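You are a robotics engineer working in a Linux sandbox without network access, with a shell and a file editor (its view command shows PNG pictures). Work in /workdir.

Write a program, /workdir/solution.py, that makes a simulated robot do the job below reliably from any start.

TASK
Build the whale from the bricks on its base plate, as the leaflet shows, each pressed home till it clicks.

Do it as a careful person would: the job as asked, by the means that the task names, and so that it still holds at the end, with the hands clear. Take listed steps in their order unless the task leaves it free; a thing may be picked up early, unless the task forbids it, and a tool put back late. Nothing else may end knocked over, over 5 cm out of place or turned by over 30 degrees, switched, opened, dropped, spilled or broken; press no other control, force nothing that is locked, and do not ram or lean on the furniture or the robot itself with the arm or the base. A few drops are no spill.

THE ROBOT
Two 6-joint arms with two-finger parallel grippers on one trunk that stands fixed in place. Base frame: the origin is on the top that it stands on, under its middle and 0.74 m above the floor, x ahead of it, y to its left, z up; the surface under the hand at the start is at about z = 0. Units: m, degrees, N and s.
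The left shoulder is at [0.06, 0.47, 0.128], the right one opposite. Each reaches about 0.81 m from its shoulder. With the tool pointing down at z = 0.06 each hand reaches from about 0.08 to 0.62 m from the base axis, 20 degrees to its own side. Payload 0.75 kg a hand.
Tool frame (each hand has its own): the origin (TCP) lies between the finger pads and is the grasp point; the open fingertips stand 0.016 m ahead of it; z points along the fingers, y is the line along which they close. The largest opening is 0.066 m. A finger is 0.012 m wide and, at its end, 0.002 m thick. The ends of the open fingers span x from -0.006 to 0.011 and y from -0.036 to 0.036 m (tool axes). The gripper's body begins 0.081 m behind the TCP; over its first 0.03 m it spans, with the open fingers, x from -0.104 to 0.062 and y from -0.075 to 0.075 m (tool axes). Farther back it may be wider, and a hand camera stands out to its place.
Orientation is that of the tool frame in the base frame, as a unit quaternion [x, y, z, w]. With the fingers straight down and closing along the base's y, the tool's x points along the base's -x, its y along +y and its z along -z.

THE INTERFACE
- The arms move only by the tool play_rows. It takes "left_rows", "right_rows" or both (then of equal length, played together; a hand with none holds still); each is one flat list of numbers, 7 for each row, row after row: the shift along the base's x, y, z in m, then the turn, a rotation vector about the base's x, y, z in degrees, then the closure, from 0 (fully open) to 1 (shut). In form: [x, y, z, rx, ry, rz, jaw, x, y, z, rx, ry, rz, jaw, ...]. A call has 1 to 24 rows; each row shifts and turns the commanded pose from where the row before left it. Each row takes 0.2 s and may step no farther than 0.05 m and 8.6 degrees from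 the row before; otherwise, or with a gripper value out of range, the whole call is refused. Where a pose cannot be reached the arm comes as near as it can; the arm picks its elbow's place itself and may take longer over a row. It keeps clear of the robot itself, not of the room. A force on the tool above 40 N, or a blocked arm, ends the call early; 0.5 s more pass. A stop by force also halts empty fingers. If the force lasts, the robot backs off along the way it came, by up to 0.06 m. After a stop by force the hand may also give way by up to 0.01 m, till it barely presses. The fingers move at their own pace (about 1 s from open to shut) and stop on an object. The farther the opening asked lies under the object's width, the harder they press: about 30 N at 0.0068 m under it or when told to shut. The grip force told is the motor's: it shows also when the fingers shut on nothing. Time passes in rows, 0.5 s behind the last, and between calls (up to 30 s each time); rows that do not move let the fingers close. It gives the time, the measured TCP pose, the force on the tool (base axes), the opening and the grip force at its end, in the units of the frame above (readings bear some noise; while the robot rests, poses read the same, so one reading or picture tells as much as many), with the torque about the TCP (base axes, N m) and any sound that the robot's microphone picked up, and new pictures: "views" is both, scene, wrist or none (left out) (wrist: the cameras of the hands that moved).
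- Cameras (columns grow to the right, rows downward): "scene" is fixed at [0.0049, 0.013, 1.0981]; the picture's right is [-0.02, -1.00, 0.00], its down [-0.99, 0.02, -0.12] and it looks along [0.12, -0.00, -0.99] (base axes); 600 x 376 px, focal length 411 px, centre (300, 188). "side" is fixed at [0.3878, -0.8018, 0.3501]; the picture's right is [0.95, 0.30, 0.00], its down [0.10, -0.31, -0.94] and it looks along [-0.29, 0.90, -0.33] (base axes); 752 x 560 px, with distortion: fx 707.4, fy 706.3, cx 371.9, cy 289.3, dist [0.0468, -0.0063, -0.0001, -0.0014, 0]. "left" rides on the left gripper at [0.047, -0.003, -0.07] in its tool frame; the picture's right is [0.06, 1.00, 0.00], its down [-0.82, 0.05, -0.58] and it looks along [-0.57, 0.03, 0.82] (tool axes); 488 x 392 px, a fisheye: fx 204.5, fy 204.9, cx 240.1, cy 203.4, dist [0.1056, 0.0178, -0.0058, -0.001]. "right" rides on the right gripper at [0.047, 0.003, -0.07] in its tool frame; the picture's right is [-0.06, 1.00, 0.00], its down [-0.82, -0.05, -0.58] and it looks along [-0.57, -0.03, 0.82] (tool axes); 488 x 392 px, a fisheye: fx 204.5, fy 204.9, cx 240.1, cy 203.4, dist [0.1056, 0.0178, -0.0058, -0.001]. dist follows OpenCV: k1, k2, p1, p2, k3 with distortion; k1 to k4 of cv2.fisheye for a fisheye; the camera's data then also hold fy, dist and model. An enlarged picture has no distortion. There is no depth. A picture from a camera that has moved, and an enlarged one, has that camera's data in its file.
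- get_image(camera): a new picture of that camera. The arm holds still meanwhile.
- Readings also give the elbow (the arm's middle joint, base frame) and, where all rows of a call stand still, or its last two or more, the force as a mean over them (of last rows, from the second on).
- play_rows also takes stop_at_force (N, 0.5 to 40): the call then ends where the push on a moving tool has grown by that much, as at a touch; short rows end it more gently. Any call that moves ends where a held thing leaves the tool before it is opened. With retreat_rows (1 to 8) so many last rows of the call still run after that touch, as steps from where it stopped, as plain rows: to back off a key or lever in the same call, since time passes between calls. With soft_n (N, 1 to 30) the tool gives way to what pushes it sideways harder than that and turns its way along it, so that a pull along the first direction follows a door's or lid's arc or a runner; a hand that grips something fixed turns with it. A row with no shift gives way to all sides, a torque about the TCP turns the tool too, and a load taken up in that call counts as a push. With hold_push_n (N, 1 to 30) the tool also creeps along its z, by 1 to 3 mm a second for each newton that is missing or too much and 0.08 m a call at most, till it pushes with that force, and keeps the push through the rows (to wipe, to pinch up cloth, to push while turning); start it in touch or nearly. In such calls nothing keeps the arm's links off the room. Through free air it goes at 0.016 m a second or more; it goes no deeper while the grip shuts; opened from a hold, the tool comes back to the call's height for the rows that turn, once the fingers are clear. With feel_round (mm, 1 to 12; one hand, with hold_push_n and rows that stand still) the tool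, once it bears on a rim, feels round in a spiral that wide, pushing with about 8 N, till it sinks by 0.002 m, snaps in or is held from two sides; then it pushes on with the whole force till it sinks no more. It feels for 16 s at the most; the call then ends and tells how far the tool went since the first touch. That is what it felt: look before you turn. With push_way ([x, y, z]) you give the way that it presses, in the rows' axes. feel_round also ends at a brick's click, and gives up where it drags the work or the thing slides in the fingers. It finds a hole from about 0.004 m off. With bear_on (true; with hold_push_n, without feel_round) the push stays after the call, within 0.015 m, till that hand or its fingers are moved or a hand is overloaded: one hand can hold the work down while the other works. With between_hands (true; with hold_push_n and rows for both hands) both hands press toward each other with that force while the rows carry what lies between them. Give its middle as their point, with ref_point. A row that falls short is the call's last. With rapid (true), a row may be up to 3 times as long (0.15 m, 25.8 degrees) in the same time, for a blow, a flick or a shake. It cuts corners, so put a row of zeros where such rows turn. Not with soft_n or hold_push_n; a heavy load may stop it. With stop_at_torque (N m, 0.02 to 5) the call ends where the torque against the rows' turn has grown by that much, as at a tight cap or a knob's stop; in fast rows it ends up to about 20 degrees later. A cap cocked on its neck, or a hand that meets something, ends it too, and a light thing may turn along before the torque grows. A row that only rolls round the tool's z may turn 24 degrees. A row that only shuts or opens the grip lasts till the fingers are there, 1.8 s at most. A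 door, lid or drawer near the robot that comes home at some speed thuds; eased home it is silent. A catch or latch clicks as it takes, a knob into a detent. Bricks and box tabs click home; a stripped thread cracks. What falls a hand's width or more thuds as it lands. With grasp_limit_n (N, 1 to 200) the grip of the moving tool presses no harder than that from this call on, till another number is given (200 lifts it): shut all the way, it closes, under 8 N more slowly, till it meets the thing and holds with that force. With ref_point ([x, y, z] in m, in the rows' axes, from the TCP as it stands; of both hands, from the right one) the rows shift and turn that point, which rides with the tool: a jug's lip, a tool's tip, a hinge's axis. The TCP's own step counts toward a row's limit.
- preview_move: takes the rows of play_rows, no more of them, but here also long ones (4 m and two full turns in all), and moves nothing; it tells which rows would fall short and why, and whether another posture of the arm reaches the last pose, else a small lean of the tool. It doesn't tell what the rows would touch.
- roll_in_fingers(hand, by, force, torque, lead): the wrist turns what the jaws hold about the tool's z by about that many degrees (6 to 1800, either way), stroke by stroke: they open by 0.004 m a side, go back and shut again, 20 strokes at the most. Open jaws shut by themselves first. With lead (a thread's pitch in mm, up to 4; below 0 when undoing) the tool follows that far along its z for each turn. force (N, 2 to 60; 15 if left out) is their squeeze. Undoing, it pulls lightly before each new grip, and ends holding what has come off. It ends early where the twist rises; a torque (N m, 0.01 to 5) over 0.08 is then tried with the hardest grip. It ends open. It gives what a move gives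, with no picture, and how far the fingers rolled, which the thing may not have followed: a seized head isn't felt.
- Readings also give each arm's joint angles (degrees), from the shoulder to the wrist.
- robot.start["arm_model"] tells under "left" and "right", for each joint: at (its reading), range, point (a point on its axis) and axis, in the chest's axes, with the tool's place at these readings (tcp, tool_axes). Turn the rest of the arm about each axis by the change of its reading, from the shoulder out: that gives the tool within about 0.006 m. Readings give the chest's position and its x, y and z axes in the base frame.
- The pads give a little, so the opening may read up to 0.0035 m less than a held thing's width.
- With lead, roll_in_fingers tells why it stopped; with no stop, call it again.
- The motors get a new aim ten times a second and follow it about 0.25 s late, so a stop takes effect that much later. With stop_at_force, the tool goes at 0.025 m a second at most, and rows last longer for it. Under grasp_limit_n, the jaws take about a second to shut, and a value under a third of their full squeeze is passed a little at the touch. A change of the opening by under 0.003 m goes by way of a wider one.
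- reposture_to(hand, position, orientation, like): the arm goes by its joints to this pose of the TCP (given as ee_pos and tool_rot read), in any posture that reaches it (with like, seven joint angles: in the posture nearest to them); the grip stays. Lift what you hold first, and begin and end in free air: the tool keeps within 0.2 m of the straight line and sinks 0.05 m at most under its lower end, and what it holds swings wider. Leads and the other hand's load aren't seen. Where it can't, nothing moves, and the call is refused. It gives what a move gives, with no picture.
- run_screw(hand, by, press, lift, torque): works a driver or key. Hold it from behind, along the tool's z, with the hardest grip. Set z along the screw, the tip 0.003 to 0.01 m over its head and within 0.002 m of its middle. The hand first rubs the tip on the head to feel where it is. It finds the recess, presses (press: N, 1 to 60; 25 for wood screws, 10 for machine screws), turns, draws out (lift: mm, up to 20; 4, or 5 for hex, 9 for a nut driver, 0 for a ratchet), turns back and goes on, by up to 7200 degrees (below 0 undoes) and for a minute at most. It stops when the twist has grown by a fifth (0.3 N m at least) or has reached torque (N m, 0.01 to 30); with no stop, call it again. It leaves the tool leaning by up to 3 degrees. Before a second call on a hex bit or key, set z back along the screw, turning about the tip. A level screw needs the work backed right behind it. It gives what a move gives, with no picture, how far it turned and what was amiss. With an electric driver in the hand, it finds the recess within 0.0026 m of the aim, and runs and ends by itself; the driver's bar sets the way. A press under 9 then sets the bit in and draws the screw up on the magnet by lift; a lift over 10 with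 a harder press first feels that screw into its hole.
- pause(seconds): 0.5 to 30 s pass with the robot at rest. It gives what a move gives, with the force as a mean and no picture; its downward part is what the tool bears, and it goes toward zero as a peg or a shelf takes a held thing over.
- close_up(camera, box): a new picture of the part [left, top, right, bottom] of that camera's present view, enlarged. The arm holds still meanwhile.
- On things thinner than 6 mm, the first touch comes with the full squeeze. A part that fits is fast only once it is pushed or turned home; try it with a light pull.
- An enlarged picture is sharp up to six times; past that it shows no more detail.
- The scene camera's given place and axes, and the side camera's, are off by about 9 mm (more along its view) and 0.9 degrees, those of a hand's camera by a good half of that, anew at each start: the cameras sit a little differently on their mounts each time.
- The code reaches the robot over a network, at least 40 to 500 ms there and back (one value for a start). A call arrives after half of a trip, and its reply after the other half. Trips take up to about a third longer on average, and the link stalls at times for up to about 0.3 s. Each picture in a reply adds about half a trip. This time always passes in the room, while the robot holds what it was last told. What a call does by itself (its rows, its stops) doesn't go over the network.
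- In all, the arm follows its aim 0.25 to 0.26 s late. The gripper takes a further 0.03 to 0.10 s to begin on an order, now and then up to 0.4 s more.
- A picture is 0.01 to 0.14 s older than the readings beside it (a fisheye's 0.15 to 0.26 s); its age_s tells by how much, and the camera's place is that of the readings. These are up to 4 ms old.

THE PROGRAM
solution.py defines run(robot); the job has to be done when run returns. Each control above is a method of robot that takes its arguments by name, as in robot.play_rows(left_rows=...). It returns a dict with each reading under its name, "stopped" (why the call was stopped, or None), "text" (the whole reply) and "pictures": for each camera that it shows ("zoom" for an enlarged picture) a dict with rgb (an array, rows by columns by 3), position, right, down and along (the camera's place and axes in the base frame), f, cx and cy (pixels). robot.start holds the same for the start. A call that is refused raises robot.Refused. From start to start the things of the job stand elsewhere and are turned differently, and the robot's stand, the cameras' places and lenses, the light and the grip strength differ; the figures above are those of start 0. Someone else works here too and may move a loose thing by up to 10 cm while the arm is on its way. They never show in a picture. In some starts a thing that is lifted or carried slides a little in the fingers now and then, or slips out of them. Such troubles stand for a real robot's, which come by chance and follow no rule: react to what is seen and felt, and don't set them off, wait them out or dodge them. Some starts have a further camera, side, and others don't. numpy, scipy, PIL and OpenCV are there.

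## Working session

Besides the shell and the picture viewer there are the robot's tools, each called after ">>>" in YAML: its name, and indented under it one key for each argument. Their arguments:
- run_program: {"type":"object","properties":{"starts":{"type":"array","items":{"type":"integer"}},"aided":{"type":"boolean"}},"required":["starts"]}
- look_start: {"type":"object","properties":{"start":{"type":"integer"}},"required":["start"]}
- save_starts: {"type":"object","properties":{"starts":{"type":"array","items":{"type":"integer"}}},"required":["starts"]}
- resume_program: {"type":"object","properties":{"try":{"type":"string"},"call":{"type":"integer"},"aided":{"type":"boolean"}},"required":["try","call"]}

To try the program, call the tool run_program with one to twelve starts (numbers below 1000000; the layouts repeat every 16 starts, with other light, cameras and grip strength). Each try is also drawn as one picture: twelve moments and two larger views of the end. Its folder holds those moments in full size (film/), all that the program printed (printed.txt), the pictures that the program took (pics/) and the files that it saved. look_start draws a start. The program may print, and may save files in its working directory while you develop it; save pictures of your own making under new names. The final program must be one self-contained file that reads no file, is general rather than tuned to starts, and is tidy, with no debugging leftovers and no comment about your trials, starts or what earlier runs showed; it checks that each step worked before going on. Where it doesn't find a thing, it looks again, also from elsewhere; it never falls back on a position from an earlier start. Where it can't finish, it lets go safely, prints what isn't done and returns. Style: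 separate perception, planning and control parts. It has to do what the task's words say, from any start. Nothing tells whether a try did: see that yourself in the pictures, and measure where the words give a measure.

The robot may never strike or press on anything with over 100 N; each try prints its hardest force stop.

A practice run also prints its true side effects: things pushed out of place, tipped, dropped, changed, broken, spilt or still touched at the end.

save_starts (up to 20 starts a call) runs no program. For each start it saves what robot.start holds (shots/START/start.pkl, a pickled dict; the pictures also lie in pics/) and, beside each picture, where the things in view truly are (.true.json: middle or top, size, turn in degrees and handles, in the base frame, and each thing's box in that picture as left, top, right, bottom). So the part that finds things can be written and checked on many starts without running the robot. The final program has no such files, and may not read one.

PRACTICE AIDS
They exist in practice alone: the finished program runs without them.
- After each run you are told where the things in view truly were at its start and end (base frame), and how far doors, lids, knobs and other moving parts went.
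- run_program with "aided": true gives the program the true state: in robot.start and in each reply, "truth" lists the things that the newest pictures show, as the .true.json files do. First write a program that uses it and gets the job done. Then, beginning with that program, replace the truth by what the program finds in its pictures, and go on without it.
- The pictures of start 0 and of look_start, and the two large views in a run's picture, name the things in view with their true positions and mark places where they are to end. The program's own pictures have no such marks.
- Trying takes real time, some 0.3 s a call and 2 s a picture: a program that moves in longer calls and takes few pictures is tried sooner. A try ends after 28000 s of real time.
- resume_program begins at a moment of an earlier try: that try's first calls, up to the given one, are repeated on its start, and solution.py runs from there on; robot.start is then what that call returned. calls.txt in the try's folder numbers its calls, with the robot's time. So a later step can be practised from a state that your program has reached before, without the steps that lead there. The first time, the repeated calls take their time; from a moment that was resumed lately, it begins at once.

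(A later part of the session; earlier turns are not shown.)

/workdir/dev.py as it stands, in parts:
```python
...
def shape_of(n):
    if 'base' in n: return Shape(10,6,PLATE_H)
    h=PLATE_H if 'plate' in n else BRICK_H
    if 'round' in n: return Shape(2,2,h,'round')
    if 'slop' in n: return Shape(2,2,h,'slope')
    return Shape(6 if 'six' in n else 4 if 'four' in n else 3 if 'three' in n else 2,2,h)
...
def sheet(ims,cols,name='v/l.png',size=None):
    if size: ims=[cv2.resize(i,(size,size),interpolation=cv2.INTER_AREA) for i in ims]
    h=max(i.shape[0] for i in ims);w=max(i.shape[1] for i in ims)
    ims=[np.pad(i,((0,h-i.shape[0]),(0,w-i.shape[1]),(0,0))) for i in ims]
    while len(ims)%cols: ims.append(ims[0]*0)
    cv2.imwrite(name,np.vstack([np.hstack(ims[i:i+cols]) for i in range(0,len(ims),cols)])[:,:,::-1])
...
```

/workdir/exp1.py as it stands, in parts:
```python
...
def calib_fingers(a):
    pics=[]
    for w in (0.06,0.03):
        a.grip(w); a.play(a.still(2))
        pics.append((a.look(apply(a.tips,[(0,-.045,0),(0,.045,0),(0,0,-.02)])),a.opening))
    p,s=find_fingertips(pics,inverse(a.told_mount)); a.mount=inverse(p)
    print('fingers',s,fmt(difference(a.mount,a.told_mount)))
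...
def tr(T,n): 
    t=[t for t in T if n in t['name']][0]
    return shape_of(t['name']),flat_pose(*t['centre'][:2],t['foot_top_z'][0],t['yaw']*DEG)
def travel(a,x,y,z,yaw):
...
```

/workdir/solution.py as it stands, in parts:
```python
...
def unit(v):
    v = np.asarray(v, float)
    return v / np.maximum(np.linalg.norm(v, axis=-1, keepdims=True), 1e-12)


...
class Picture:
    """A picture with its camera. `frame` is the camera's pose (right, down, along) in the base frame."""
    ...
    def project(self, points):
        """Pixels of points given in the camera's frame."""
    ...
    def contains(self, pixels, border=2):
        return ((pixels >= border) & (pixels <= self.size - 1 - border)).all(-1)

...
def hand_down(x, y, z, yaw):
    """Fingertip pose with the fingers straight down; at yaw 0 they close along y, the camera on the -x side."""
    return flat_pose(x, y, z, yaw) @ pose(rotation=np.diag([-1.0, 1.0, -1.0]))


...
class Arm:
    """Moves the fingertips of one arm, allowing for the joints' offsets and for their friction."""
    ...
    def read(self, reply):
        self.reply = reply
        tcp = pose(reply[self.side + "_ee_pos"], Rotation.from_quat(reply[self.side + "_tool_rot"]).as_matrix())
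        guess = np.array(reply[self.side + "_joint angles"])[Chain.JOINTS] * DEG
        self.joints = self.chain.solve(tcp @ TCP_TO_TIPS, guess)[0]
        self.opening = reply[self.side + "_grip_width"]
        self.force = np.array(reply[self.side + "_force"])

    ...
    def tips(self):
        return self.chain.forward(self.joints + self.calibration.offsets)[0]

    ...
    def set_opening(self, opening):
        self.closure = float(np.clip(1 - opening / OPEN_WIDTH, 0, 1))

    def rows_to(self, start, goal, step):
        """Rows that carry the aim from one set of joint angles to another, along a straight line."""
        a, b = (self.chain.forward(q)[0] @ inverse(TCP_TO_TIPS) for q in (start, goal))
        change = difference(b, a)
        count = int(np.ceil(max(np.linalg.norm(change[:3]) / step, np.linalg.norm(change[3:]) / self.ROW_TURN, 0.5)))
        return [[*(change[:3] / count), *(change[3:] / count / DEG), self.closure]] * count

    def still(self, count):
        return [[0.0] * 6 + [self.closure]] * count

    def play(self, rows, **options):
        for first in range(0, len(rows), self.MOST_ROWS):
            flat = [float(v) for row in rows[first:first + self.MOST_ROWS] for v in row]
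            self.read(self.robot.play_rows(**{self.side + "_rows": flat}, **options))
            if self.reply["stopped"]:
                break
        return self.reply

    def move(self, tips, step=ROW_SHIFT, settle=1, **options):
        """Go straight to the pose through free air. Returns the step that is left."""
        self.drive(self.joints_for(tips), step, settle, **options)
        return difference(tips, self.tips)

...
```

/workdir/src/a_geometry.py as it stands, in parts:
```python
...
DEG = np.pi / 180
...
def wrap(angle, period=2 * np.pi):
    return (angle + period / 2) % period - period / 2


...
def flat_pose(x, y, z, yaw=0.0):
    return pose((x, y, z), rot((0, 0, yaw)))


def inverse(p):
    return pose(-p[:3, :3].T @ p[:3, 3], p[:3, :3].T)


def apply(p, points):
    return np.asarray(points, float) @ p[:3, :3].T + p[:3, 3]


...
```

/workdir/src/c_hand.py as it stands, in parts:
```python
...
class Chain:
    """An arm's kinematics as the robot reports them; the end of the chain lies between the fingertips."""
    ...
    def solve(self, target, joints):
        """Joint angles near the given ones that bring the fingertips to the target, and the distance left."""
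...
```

```bash
cd /workdir && cat > exp1b.py <<'EOF'
def run(robot):
    A=[Arm(robot,'left'),Arm(robot,'right')]
    A[0].move(hand_down(.3,.45,.2,0))
    a=A[1]
    a.move(hand_down(.3,-.02,.12,0));a.move(hand_down(.3,-.02,.08,0))
    a.play(a.rows_to(a.aim,a.joints,1));a.read(robot.pause(seconds=15))
    rad=unit((a.tips[:3,3]-a.chain.shoulder)*(1,1,0));tan=np.cross((0,0,1),rad);Z=np.array([0,0,1.]);M=np.array([rad,tan,Z])
    t0=a.tips
    def go(name,steps):
        r=a.play([[*s,0,0,0,0] for s in steps]+a.still(2))
        print('%-8s F'%name,M@r['right_mean force'],'p',M@(a.tips-t0)[:3,3]*1e3,r['right_joint angles'])
    go('none',[]);go('none',[])
    for k in range(6): go('r+.1',[rad*1e-4])
    for k in range(3): go('r-.2',[-rad*2e-4])
    for k in range(4): go('z+.3',[Z*3e-4])
    go('z-1.2',[-Z*12e-4])
    for k in range(4): go('t+.3',[tan*3e-4])
    go('t-1.2',[-tan*12e-4])
    for k in range(3): go('z+-1',[Z*1e-3,-Z*1e-3]*5)
    for k in range(3): go('z+-8',[Z*8e-3,-Z*8e-3]*5)
    for k in range(3): go('t+-8',[tan*8e-3,-tan*8e-3]*5)
EOF
cat src/[a-y]_*.py exp1.py exp1b.py > solution.py
```

```text
(no output)
```

>>> run_program:
  starts: [4]

```text
start 4: the program ran to its end; ended at 84 s after 35 calls; force stops 0; side effects: none; picture: runs/016_start4/film.png
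truly, at the start (base frame, m): light green base plate middle [0.228, -0.015, 0.013], turned 100.0 degrees; white two-by-four brick middle [0.329, 0.316, 0.02], turned -124.0 degrees; white two-by-three brick middle [0.229, 0.295, 0.02], turned -163.0 degrees; grey two-by-six building plate middle [0.364, 0.001, 0.013], turned 100.0 degrees; red two-by-two building plate middle [0.223, -0.335, 0.013], turned -36.0 degrees; blue two-by-four building plate middle [0.012, 0.188, 0.005], turned 126.0 degrees; blue two-by-four brick middle [0.274, -0.185, 0.02], turned -120.0 degrees; blue two-by-two sloped brick middle [0.268, 0.496, 0.012], turned -74.0 degrees; blue two-by-two brick middle [0.199, -0.14, 0.02], turned -24.0 degrees; grey two-by-four building plate middle [0.382, 0.163, 0.013], turned 123.0 degrees; blue two-by-two sloped brick middle [0.109, 0.084, 0.012], turned 69.0 degrees; light blue round brick middle [0.291, 0.114, 0.02], turned 33.0 degrees; white round plate middle [0.106, -0.079, 0.005], turned 54.0 degrees; building board middle [0.289, 0.003, 0.007], turned -90.0 degrees; whale leaflet middle [0.54, 0.043, 0.133], turned -90.0 degrees
truly, at the end (base frame, m): light green base plate middle [0.228, -0.015, 0.013], turned 100.0 degrees; white two-by-four brick middle [0.329, 0.316, 0.02], turned -124.0 degrees; white two-by-three brick middle [0.229, 0.295, 0.02], turned -163.0 degrees; grey two-by-six building plate middle [0.364, 0.001, 0.013], turned 100.0 degrees; red two-by-two building plate middle [0.223, -0.335, 0.013], turned -36.0 degrees; blue two-by-four building plate middle [0.012, 0.188, 0.005], turned 126.0 degrees; blue two-by-four brick middle [0.274, -0.185, 0.02], turned -120.0 degrees; blue two-by-two sloped brick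 middle [0.268, 0.496, 0.012], turned -74.0 degrees; blue two-by-two brick middle [0.199, -0.14, 0.02], turned -24.0 degrees; grey two-by-four building plate middle [0.382, 0.163, 0.013], turned 123.0 degrees; blue two-by-two sloped brick middle [0.109, 0.084, 0.012], turned 69.0 degrees; light blue round brick middle [0.291, 0.114, 0.02], turned 33.0 degrees; white round plate middle [0.106, -0.079, 0.005], turned 54.0 degrees; building board middle [0.289, 0.003, 0.007], turned -90.0 degrees; whale leaflet middle [0.54, 0.043, 0.133], turned -90.0 degrees
.3, 80.8, 62.0]
r+.1     F [-5.01 -0.07 -1.14] p [-0.05  0.09  0.2 ] [62.0, 33.2, 0.0, 66.0, -0.3, 80.8, 62.0]
r+.1     F [-2.5   0.13 -0.37] p [0.04 0.14 0.3 ] [62.0, 33.2, 0.0, 66.0, -0.3, 80.8, 62.0]
r+.1     F [-1.   -0.33 -0.27] p [0.04 0.14 0.3 ] [62.0, 33.2, 0.0, 66.0, -0.3, 80.8, 62.0]
r+.1     F [-1.1   0.23 -0.3 ] p [0.13 0.18 0.3 ] [62.0, 33.2, 0.0, 66.0, -0.3, 80.8, 62.0]
r+.1     F [-7.11 -0.28 -1.73] p [-0.5   0.22  0.4 ] [62.0, 33.2, 0.0, 65.9, -0.3, 81.0, 62.0]
r-.2     F [-7.76  0.23 -2.15] p [-0.16  0.03  0.8 ] [62.0, 33.2, 0.0, 65.9, -0.3, 81.0, 62.0]
r-.2     F [-6.92  0.15 -1.36] p [-0.03 -0.02  0.9 ] [62.0, 33.2, 0.0, 65.8, -0.3, 81.0, 62.0]
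r-.2     F [-3.28  0.01 -0.65] p [0.22 0.01 1.1 ] [62.0, 33.2, 0.0, 65.8, -0.3, 81.0, 62.0]
z+.3     F [-3.24 -0.13 -0.41] p [0.22 0.01 1.1 ] [62.0, 33.2, 0.0, 65.8, -0.3, 81.0, 62.0]
z+.3     F [-0.79 -0.01  0.44] p [ 0.36 -0.03  1.2 ] [62.0, 33.2, 0.0, 65.8, -0.3, 81.0, 62.0]
z+.3     F [-5.92  0.04 -1.33] p [0.06 0.03 1.3 ] [62.0, 33.2, 0.0, 65.7, -0.3, 81.1, 62.0]
z+.3     F [-6.14  0.03 -1.43] p [-0.07  0.07  1.4 ] [62.0, 33.2, 0.0, 65.7, -0.3, 81.1, 62.0]
z-1.2    F [ 1.43 -0.19  0.82] p [1.13 0.15 1.3 ] [62.0, 33.2, 0.0, 65.7, -0.3, 80.9, 62.0]
t+.3     F [ 1.34 -0.05  0.39] p [1.1  0.13 1.2 ] [62.0, 33.2, 0.0, 65.7, -0.3, 80.9, 62.0]
t+.3     F [ 1.24 -0.05  0.72] p [1.01 0.09 1.1 ] [62.0, 33.2, 0.0, 65.7, -0.3, 80.9, 62.0]
t+.3     F [ 0.98 -0.36  0.45] p [0.96 0.17 1.1 ] [62.0, 33.2, 0.0, 65.7, -0.3, 80.9, 62.0]
t+.3     F [ 0.6  -0.18  0.29] p [0.96 0.17 1.  ] [62.0, 33.2, 0.0, 65.7, -0.3, 80.9, 62.0]
t-1.2    F [ 0.61 -0.13  0.43] p [1.05 0.22 1.  ] [62.0, 33.2, 0.0, 65.7, -0.3, 80.9, 62.0]
z+-1     F [ 4.32 -0.13  0.99] p [0.92 0.26 0.9 ] [62.0, 33.2, 0.0, 65.7, -0.3, 80.9, 62.0]
z+-1     F [-1.23 -0.42 -0.35] p [0.87 0.35 0.8 ] [62.0, 33.2, 0.0, 65.8, -0.3, 80.8, 62.0]
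z+-1     F [-2.06 -0.25 -0.41] p [0.38 0.2  0.3 ] [62.0, 33.2, 0.0, 65.9, -0.3, 80.8, 62.0]
z+-8     F [2.79 0.04 1.08] p [1.97 0.34 2.7 ] [62.0, 33.2, 0.0, 65.4, -0.3, 81.0, 62.0]
z+-8     F [6.37 0.21 1.48] p [1.29 0.35 1.1 ] [62.0, 33.2, 0.0, 65.8, -0.3, 80.7, 62.0]
z+-8     F [0.85 0.11 0.86] p [1.93 0.2  3.6 ] [62.0, 33.2, 0.0, 65.2, -0.3, 81.2, 62.0]
t+-8     F [5.17 0.26 1.73] p [1.9 2.8 2.9] [62.3, 33.2, 0.0, 65.4, -0.3, 81.0, 62.4]
t+-8     F [-1.6   0.77 -0.2 ] p [0.69 2.18 1.3 ] [62.2, 33.2, 0.0, 65.7, -0.3, 80.9, 62.2]
t+-8     F [0.72 0.65 0.27] p [1.04 3.5  1.3 ] [62.4, 33.2, 0.0, 65.7, -0.3, 80.8, 62.5]
```

```bash
cd /workdir
cat > t7.py <<'EOF'
from dev import *
import json
def poly(t,m=0):
    s=shape_of(t['name']);return apply(flat_pose(*t['centre'][:2],0,t['yaw']*DEG),np.c_[s.outline,np.zeros(len(s.outline))])[:,:2]
def dense(P): return np.concatenate([np.linspace(P[i],P[(i+1)%len(P)],30) for i in range(len(P))])
for k in range(16):
    T=json.load(open(glob.glob(f'shots/{k}/pics/*scene.true.json')[0]))['things']
    for f in glob.glob(f'shots/{k}/pics/*.true.json'):
        T+=[t for t in json.load(open(f))['things'] if not any(np.allclose(t['centre'],u['centre']) for u in T)]
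    b=[t for t in T if 'board' in t['name']][0];L=[t for t in T if 'leaflet' in t['name']][0]
    Bd=flat_pose(*b['centre'][:2],0,b['yaw']*DEG);hs=np.array(b['size'][:2])/2
    P=[t for t in T if 'board' not in t['name'] and 'leaflet' not in t['name']]
    s='%2d n%d board %s %.0f leaf %s'%(k,len(P),np.array(b['centre'][:2]),b['yaw'],np.array(L['centre'][:2]))
    for t in P:
        D=dense(poly(t));loc=apply(inverse(Bd),np.c_[D,np.zeros(len(D))])[:,:2]
        d=(np.abs(loc)-hs).max(1);on=t['foot_top_z'][0]>.004
        gap=-d.max() if on else d.min()
        nb=min(np.linalg.norm(D[:,None]-dense(poly(u))[None],axis=2).min() for u in P if u is not t)
        if gap<.022 or nb<.02:
            nm=''.join(w[:2] for w in t['name'].replace('two-by-','').split())
            s+=' | %s %s rim%.0f nb%.0f y%.0f'%(nm,'on' if on else 'off',gap*1e3,nb*1e3,wrap(t['yaw']*DEG,np.pi)/DEG)
    print(s)
print(b,L)
EOF
python t7.py
```

```text
 0 n13 board [0.28 0.02] -90 leaf [0.56 0.02] | ligrbapl on rim21 nb19 y70 | whthbr on rim30 nb19 y29 | bltwbr on rim12 nb87 y-56 | whropl off rim16 nb47 y-50
 1 n13 board [ 0.34 -0.1 ] -90 leaf [ 0.6  -0.08] | ligrbapl on rim69 nb19 y89 | blfobupl on rim10 nb57 y-69 | blfobr on rim12 nb28 y-18 | bltwslbr on rim104 nb19 y-4 | bltwbr off rim2 nb73 y81 | bltwslbr on rim10 nb28 y-77
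 2 n13 board [0.34 0.02] -90 leaf [0.6  0.01] | ligrbapl on rim20 nb22 y-6 | grsibupl off rim12 nb30 y34 | retwbupl off rim-0 nb22 y19 | bltwslbr off rim10 nb165 y65
 3 n13 board [0.28 0.07] -90 leaf [0.55 0.05] | grsibupl on rim21 nb30 y-83 | blfobupl on rim90 nb16 y-26 | bltwslbr on rim7 nb59 y-18 | bltwbr on rim61 nb16 y3
 4 n13 board [0.29 0.  ] -90 leaf [0.54 0.04] | ligrbapl on rim13 nb18 y-80 | bltwbr on rim24 nb18 y-24 | grfobupl on rim11 nb72 y-57Traceback (most recent call last):
  File "/workdir/t7.py", line 10, in <module>
    b=[t for t in T if 'board' in t['name']][0];L=[t for t in T if 'leaflet' in t['name']][0]
      ~~~~~~~~~~~~~~~~~~~~~~~~~~~~~~~~~~~~~~^^^
IndexError: list index out of range
```

```bash
cd /workdir && sed -i "s/^    b=\[t for t in T if 'board'/    if not any('board' in t['name'] for t in T): print(k,'noboard',len(T));continue\n    b=[t for t in T if 'board'/; s/L=\[t for t in T if 'leaflet' in t\['name'\]\]\[0\]/L=([t for t in T if 'leaflet' in t['name']]+[b])[0]/; s/range(16)/range(5,16)/" t7.py && python t7.py
```

```text
5 noboard 13
6 noboard 13
 7 n13 board [0.34 0.02] -90 leaf [0.61 0.  ] | whthbr on rim16 nb88 y71 | grsibupl on rim20 nb67 y-22 | retwbupl off rim5 nb27 y-86 | blfobupl on rim20 nb27 y41 | blfobr on rim8 nb67 y73 | whropl on rim6 nb120 y-18
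 8 n13 board [0.34 0.02] -90 leaf [0.61 0.05] | ligrbapl on rim9 nb59 y77 | whthbr off rim20 nb41 y62 | blfobr on rim14 nb36 y-28 | bltwslbr on rim18 nb41 y66
 9 n13 board [0.34 0.02] -90 leaf [0.61 0.04] | ligrbapl on rim9 nb66 y-29 | whthbr on rim6 nb98 y-25 | grsibupl on rim16 nb33 y12
10 n13 board [0.34 0.  ] -91 leaf [0.6  0.02] | ligrbapl on rim36 nb15 y6 | whfobr on rim5 nb15 y2 | grsibupl on rim20 nb14 y3 | retwbupl on rim105 nb14 y85 | blfobupl on rim85 nb18 y-28 | blfobr on rim13 nb73 y5 | grfobupl on rim12 nb51 y-44
11 n13 board [0.34 0.02] -90 leaf [0.6  0.03] | whfobr on rim10 nb38 y-87 | grsibupl off rim2 nb60 y-35 | grfobupl on rim17 nb49 y75
12 n13 board [0.34 0.05] -89 leaf [0.61 0.09] | whthbr on rim17 nb18 y72 | grsibupl off rim18 nb54 y74 | blfobupl on rim35 nb18 y-78 | blfobr on rim7 nb31 y77 | bltwslbr on rim6 nb90 y69 | whropl on rim-13 nb112 y41
13 n13 board [ 0.34 -0.08] -90 leaf [ 0.6  -0.09] | whthbr on rim21 nb17 y29 | bltwbr on rim12 nb40 y-88 | bltwslbr on rim87 nb17 y80 | whropl on rim15 nb30 y79
14 n13 board [0.34 0.02] -90 leaf [0.61 0.04] | ligrbapl on rim17 nb24 y-86 | retwbupl on rim14 nb48 y-36 | blfobupl on rim10 nb24 y-63 | blfobr on rim8 nb75 y-75 | bltwbr off rim15 nb55 y-89 | bltwslbr on rim21 nb55 y-40
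15 n13 board [0.28 0.07] -90 leaf [0.54 0.07] | whfobr on rim22 nb42 y-5 | whthbr on rim8 nb56 y86 | retwbupl on rim4 nb38 y-54 | blfobr on rim15 nb23 y-89 | bltwbr on rim21 nb32 y36 | liblrobr on rim18 nb54 y12
{'name': 'building board', 'centre': [0.284, 0.069, 0.007], 'size': [0.8, 0.27, 0.014], 'yaw': -90.0, 'tilt': 0, 'foot_top_z': [0.0, 0.014], 'box': [130, 68, 493, 291]} {'name': 'whale leaflet', 'centre': [0.539, 0.068, 0.133], 'size': [0.42, 0.193, 0.265], 'yaw': -91.0, 'tilt': 0, 'foot_top_z': [0.0, 0.265], 'box': [254, 0, 479, 134]}
```

```bash
cd /workdir && cat > t8.py <<'EOF'
from dev import *
ims=[]
for k in (2,5,12,15):
    s=pickle.load(open(f'shots/{k}/start.pkl','rb'))
    ims.append(np.hstack([s['pictures']['scene']['rgb'],cv2.resize(s['pictures']['side']['rgb'],(505,376))]))
sheet(ims,1)
EOF
python t8.py
```

```text
(no output)
```

View /workdir/v/l.png

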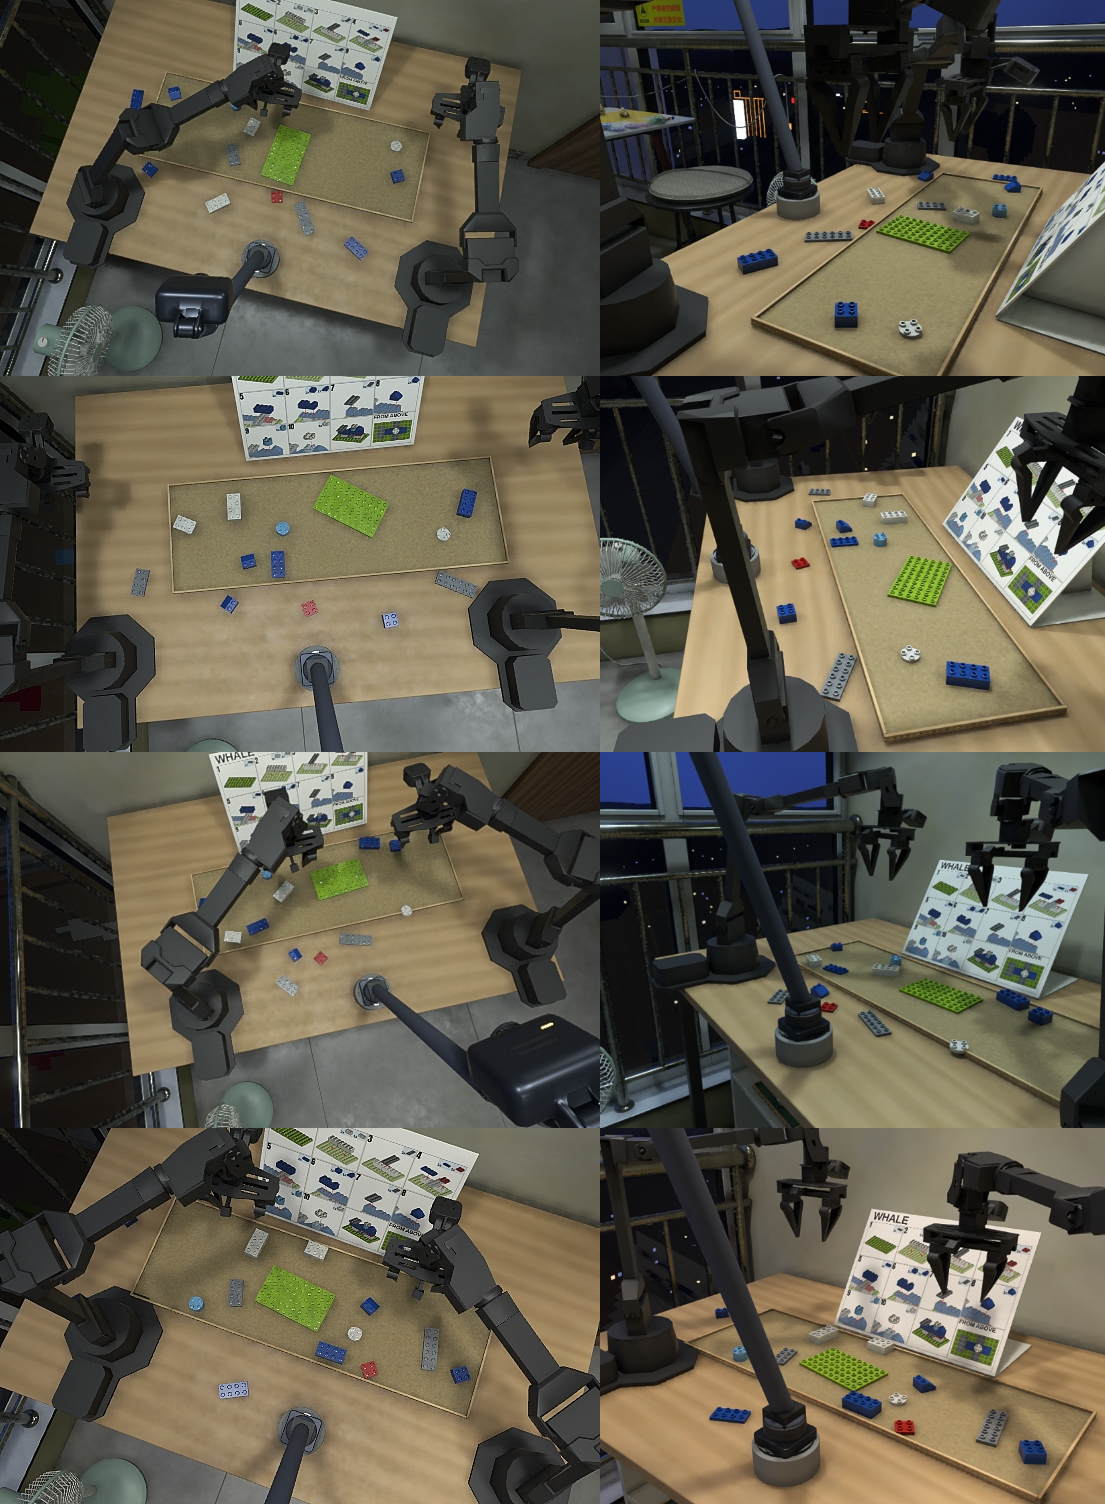

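```bash
cd /workdir && cat > t8.py <<'EOF'
from dev import *
import json
for k in range(16):
    s=pickle.load(open(f'shots/{k}/start.pkl','rb'))
    T=json.load(open(glob.glob(f'shots/{k}/pics/*scene.true.json')[0]))['things']
    odd=[(t['name'],t['tilt'],t['foot_top_z'],t['centre']) for t in T if ('board' not in t['name'] and 'leaf' not in t['name']) and (t['tilt']>0 or t['foot_top_z'][0] not in (0,0.008))]
    print(k,Chain(s,'left').shoulder,Chain(s,'right').shoulder,np.array(s['left_ee_pos']),np.array(s['right_ee_pos']),np.array(s['pictures']['scene']['position']),odd)
EOF
python t8.py
```

```text
0 [0.06 0.47 0.13] [ 0.06 -0.47  0.13] [0.38 0.23 0.22] [ 0.35 -0.05  0.21] [0.   0.01 1.1 ] []
1 [0.06 0.47 0.13] [ 0.06 -0.47  0.13] [ 0.29 -0.    0.21] [ 0.28 -0.31  0.34] [ 0.09 -0.02  1.03] []
2 [0.06 0.47 0.13] [ 0.06 -0.47  0.13] [0.35 0.05 0.21] [ 0.38 -0.39  0.3 ] [-0.11 -0.15  1.43] []
3 [0.06 0.47 0.13] [ 0.06 -0.47  0.13] [0.34 0.09 0.21] [ 0.28 -0.21  0.32] [-0.03  0.2   1.14] []
4 [0.06 0.47 0.13] [ 0.06 -0.47  0.13] [0.33 0.12 0.22] [ 0.32 -0.14  0.22] [-0.1   0.01  0.63] []
5 [0.06 0.47 0.13] [ 0.06 -0.47  0.13] [0.39 0.47 0.2 ] [ 0.38 -0.46  0.3 ] [0.05 0.03 1.11] []
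6 [0.06 0.47 0.13] [ 0.06 -0.47  0.13] [0.39 0.47 0.2 ] [ 0.37 -0.47  0.31] [ 0.26 -0.09  1.14] []
7 [0.06 0.47 0.13] [ 0.06 -0.47  0.13] [0.29 0.01 0.21] [ 0.31 -0.28  0.27] [-0.01  0.09  1.14] []
8 [0.06 0.47 0.13] [ 0.06 -0.47  0.13] [0.34 0.09 0.22] [ 0.31 -0.17  0.28] [-0.09  0.37  1.35] []
9 [0.06 0.47 0.13] [ 0.06 -0.47  0.13] [0.37 0.2  0.22] [ 0.33 -0.12  0.22] [0.   0.09 1.05] []
10 [0.06 0.47 0.13] [ 0.06 -0.47  0.13] [0.33 0.12 0.22] [ 0.31 -0.18  0.25] [-0.15  0.22  1.35] []
11 [0.06 0.47 0.13] [ 0.06 -0.47  0.13] [0.33 0.12 0.22] [ 0.32 -0.15  0.25] [-0.04 -0.03  1.08] []
12 [0.06 0.47 0.13] [ 0.06 -0.47  0.13] [0.31 0.16 0.27] [ 0.32 -0.14  0.26] [-0.03  0.2   1.05] [('white round plate', 0, [0.009, 0.02], [0.213, -0.164, 0.015])]
13 [0.06 0.47 0.13] [ 0.06 -0.47  0.13] [ 0.29 -0.01  0.21] [ 0.36 -0.41  0.3 ] [ 0.3  -0.11  1.47] []
14 [0.06 0.47 0.13] [ 0.06 -0.47  0.13] [0.35 0.07 0.21] [ 0.35 -0.22  0.22] [-0.11  0.16  1.06] []
15 [0.06 0.47 0.13] [ 0.06 -0.47  0.13] [0.34 0.24 0.26] [ 0.33 -0.12  0.22] [ 0.   -0.    1.08] []
```

```bash
cd /workdir && cat > t8.py <<'EOF'
from dev import *
import json
s=pickle.load(open(f'shots/0/start.pkl','rb'));ch=Chain(s,'right');print(ch.limits.T/DEG)
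for z in (0,.03,.08,.12,.16):
    o=[]
    for r in (.12,.15,.2,.25,.5,.55,.57,.58,.59,.6):
        q,m=ch.solve(hand_down(.06+r*.6,-.47+r*.8,z,0),ch.home);o.append('%.2f:%.0f,%.0f,%.0f%s'%(r,q[1]/DEG,q[2]/DEG,q[4]/DEG,'!' if m>1e-4 else ''))
    print(z,' '.join(o))
for k in range(16):
    T=json.load(open(glob.glob(f'shots/{k}/pics/*scene.true.json')[0]))['things']
    b=[t for t in T if 'base' in t['name']][0];B=flat_pose(*b['centre'],b['yaw']*DEG)
    d=lambda p:[np.hypot(p[0]-.06,p[1]-y) for y in (.47,-.47)]
    S=np.array([d(apply(B,(x,0,0))) for x in (-.048,0,.048)])
    P=np.array([d(t['centre']) for t in T if 'board' not in t['name'] and 'leaflet' not in t['name'] and t is not b])
    print(k,np.array(b['centre'][:2]),'L',S[:,0],'R',S[:,1],'onlyL',(P[:,1]>.57).sum(),'onlyR',(P[:,0]>.57).sum(),'max of min %.3f'%P.min(1).max(),'min %.3f'%P.min(),[t['size'] for t in T if 'board' in t['name']])
EOF
python t8.py
```

```text
[[-175. -104.    2. -175. -105. -175.]
 [ 175.   70.  178.  175.  126.  175.]]
0 0.12:-31,163,48 0.15:-23,158,45 0.20:-12,149,43 0.25:-4,139,44 0.50:36,77,67 0.55:47,58,76 0.57:52,47,81 0.58:56,40,84 0.59:60,32,88 0.60:71,10,99!
0.03 0.12:-38,159,59 0.15:-29,155,55 0.20:-18,146,52 0.25:-8,137,51 0.50:34,75,71 0.55:45,55,80 0.57:51,44,85 0.58:55,36,89 0.59:61,25,94 0.60:58,31,91!
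0.08 0.12:-44,151,73 0.15:-36,148,69 0.20:-25,140,64 0.25:-14,132,63 0.50:31,70,79 0.55:44,48,88 0.57:51,34,95 0.58:58,21,101 0.59:64,9,107! 0.60:68,1,111!
0.12 0.12:-47,145,82 0.15:-39,141,78 0.20:-28,134,74 0.25:-18,126,71 0.50:30,65,86 0.55:44,39,97 0.57:59,10,111! 0.58:65,-0,116! 0.59:69,-8,119! 0.60:70,-9,119!
0.16 0.12:-47,137,90 0.15:-40,134,86 0.20:-30,128,82 0.25:-20,120,80 0.50:30,57,93 0.55:49,22,109 0.57:65,-9,124! 0.58:66,-9,123! 0.59:66,-9,123! 0.60:66,-9,123!
0 [0.24 0.08] L [0.4  0.43 0.47] R [0.63 0.58 0.53] onlyL 7 onlyR 4 max of min 0.514 min 0.167 [[0.8, 0.27, 0.014]]
1 [ 0.32 -0.1 ] L [0.59 0.63 0.67] R [0.49 0.45 0.41] onlyL 5 onlyR 5 max of min 0.558 min 0.167 [[0.8, 0.27, 0.014]]
2 [0.3  0.01] L [0.55 0.52 0.5 ] R [0.56 0.54 0.52] onlyL 7 onlyR 3 max of min 0.482 min 0.146 [[0.8, 0.27, 0.014]]
3 [0.28 0.03] L [0.52 0.49 0.46] R [0.56 0.55 0.55] onlyL 8 onlyR 4 max of min 0.456 min 0.175 [[0.8, 0.27, 0.014]]
4 [ 0.23 -0.01] L [0.56 0.51 0.47] R [0.44 0.49 0.53] onlyL 6 onlyR 3 max of min 0.559 min 0.210 [[0.8, 0.27, 0.014]]
5 [ 0.37 -0.12] L [0.69 0.67 0.65] R [0.42 0.47 0.52] onlyL 6 onlyR 4 max of min 0.501 min 0.159 []
6 [ 0.3  -0.04] L [0.54 0.56 0.58] R [0.54 0.5  0.45] onlyL 5 onlyR 4 max of min 0.455 min 0.171 []
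7 [ 0.31 -0.04] L [0.61 0.56 0.52] R [0.47 0.5  0.54] onlyL 7 onlyR 4 max of min 0.499 min 0.217 [[0.8, 0.27, 0.014]]
8 [ 0.27 -0.03] L [0.5  0.54 0.58] R [0.54 0.49 0.44] onlyL 7 onlyR 5 max of min 0.553 min 0.145 [[0.8, 0.27, 0.014]]
9 [0.37 0.06] L [0.47 0.51 0.56] R [0.61 0.61 0.61] onlyL 7 onlyR 5 max of min 0.512 min 0.180 [[0.8, 0.27, 0.014]]
10 [0.33 0.11] L [0.48 0.45 0.43] R [0.66 0.64 0.61] onlyL 6 onlyR 5 max of min 0.515 min 0.192 [[0.8, 0.27, 0.014]]
11 [ 0.37 -0.02] L [0.62 0.58 0.54] R [0.51 0.55 0.59] onlyL 8 onlyR 3 max of min 0.462 min 0.157 [[0.8, 0.27, 0.014]]
12 [0.36 0.01] L [0.5  0.55 0.59] R [0.6  0.56 0.53] onlyL 8 onlyR 3 max of min 0.531 min 0.213 [[0.8, 0.27, 0.014]]
13 [ 0.33 -0.15] L [0.71 0.67 0.63] R [0.38 0.42 0.46] onlyL 6 onlyR 5 max of min 0.563 min 0.175 [[0.8, 0.27, 0.014]]
14 [ 0.4  -0.05] L [0.66 0.62 0.58] R [0.51 0.54 0.58] onlyL 6 onlyR 4 max of min 0.528 min 0.226 [[0.8, 0.27, 0.014]]
15 [0.27 0.11] L [0.38 0.42 0.45] R [0.67 0.62 0.57] onlyL 6 onlyR 4 max of min 0.495 min 0.197 [[0.8, 0.27, 0.014]]
```

```bash
cd /workdir
cat > exp1b.py <<'EOF'
def run(robot):
    A=[Arm(robot,'left'),Arm(robot,'right')]
    out={'start':robot.start,'tiles':[],'hand':[]}
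    A[0].move(hand_down(.3,.48,.2,0));A[1].move(hand_down(.3,-.48,.2,0))
    r=robot.get_image(camera='scene');out['scene']=r['pictures']['scene'];out['truth']=r.get('truth')
    p=Picture(out['scene'])
    g=np.array([(x,y,0) for x in np.arange(-.06,.53,.02) for y in np.arange(-.52,.6,.02)])
    px=p.project(apply(inverse(p.frame),g));px=px[p.contains(px,0)]
    cells,n=np.unique((px//(150,94)).astype(int),axis=0,return_counts=True)
    for i,j in cells:
        b=[int(v) for v in (i*150,j*94,i*150+150,j*94+94)]
        out['tiles'].append((b,robot.close_up(camera='scene',box=b)['pictures']['zoom']))
    a=A[int(p.frame[0,3]*1e3)%2];sg=1 if a.side=='left' else -1
    calib_fingers(a);a.set_opening(.066)
    for x,y,z,yaw in ((.2,.3,.12,0),(.22,.05,.12,-60)):
        a.move(hand_down(x,y*sg,z,yaw*sg*DEG))
        q=robot.close_up(camera=a.side,box=[122,20,366,264])['pictures']['zoom']
        w=robot.get_image(camera=a.side)['pictures'][a.side]
        out['hand'].append((a.side,q,w,a.tips@a.mount,a.mount,a.opening))
    pickle.dump(out,open('log.pkl','wb'))
    print(len(cells),out['tiles'][0][1]['rgb'].shape)
EOF
cat src/[a-y]_*.py exp1.py exp1b.py > solution.py
```

```text
(no output)
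```

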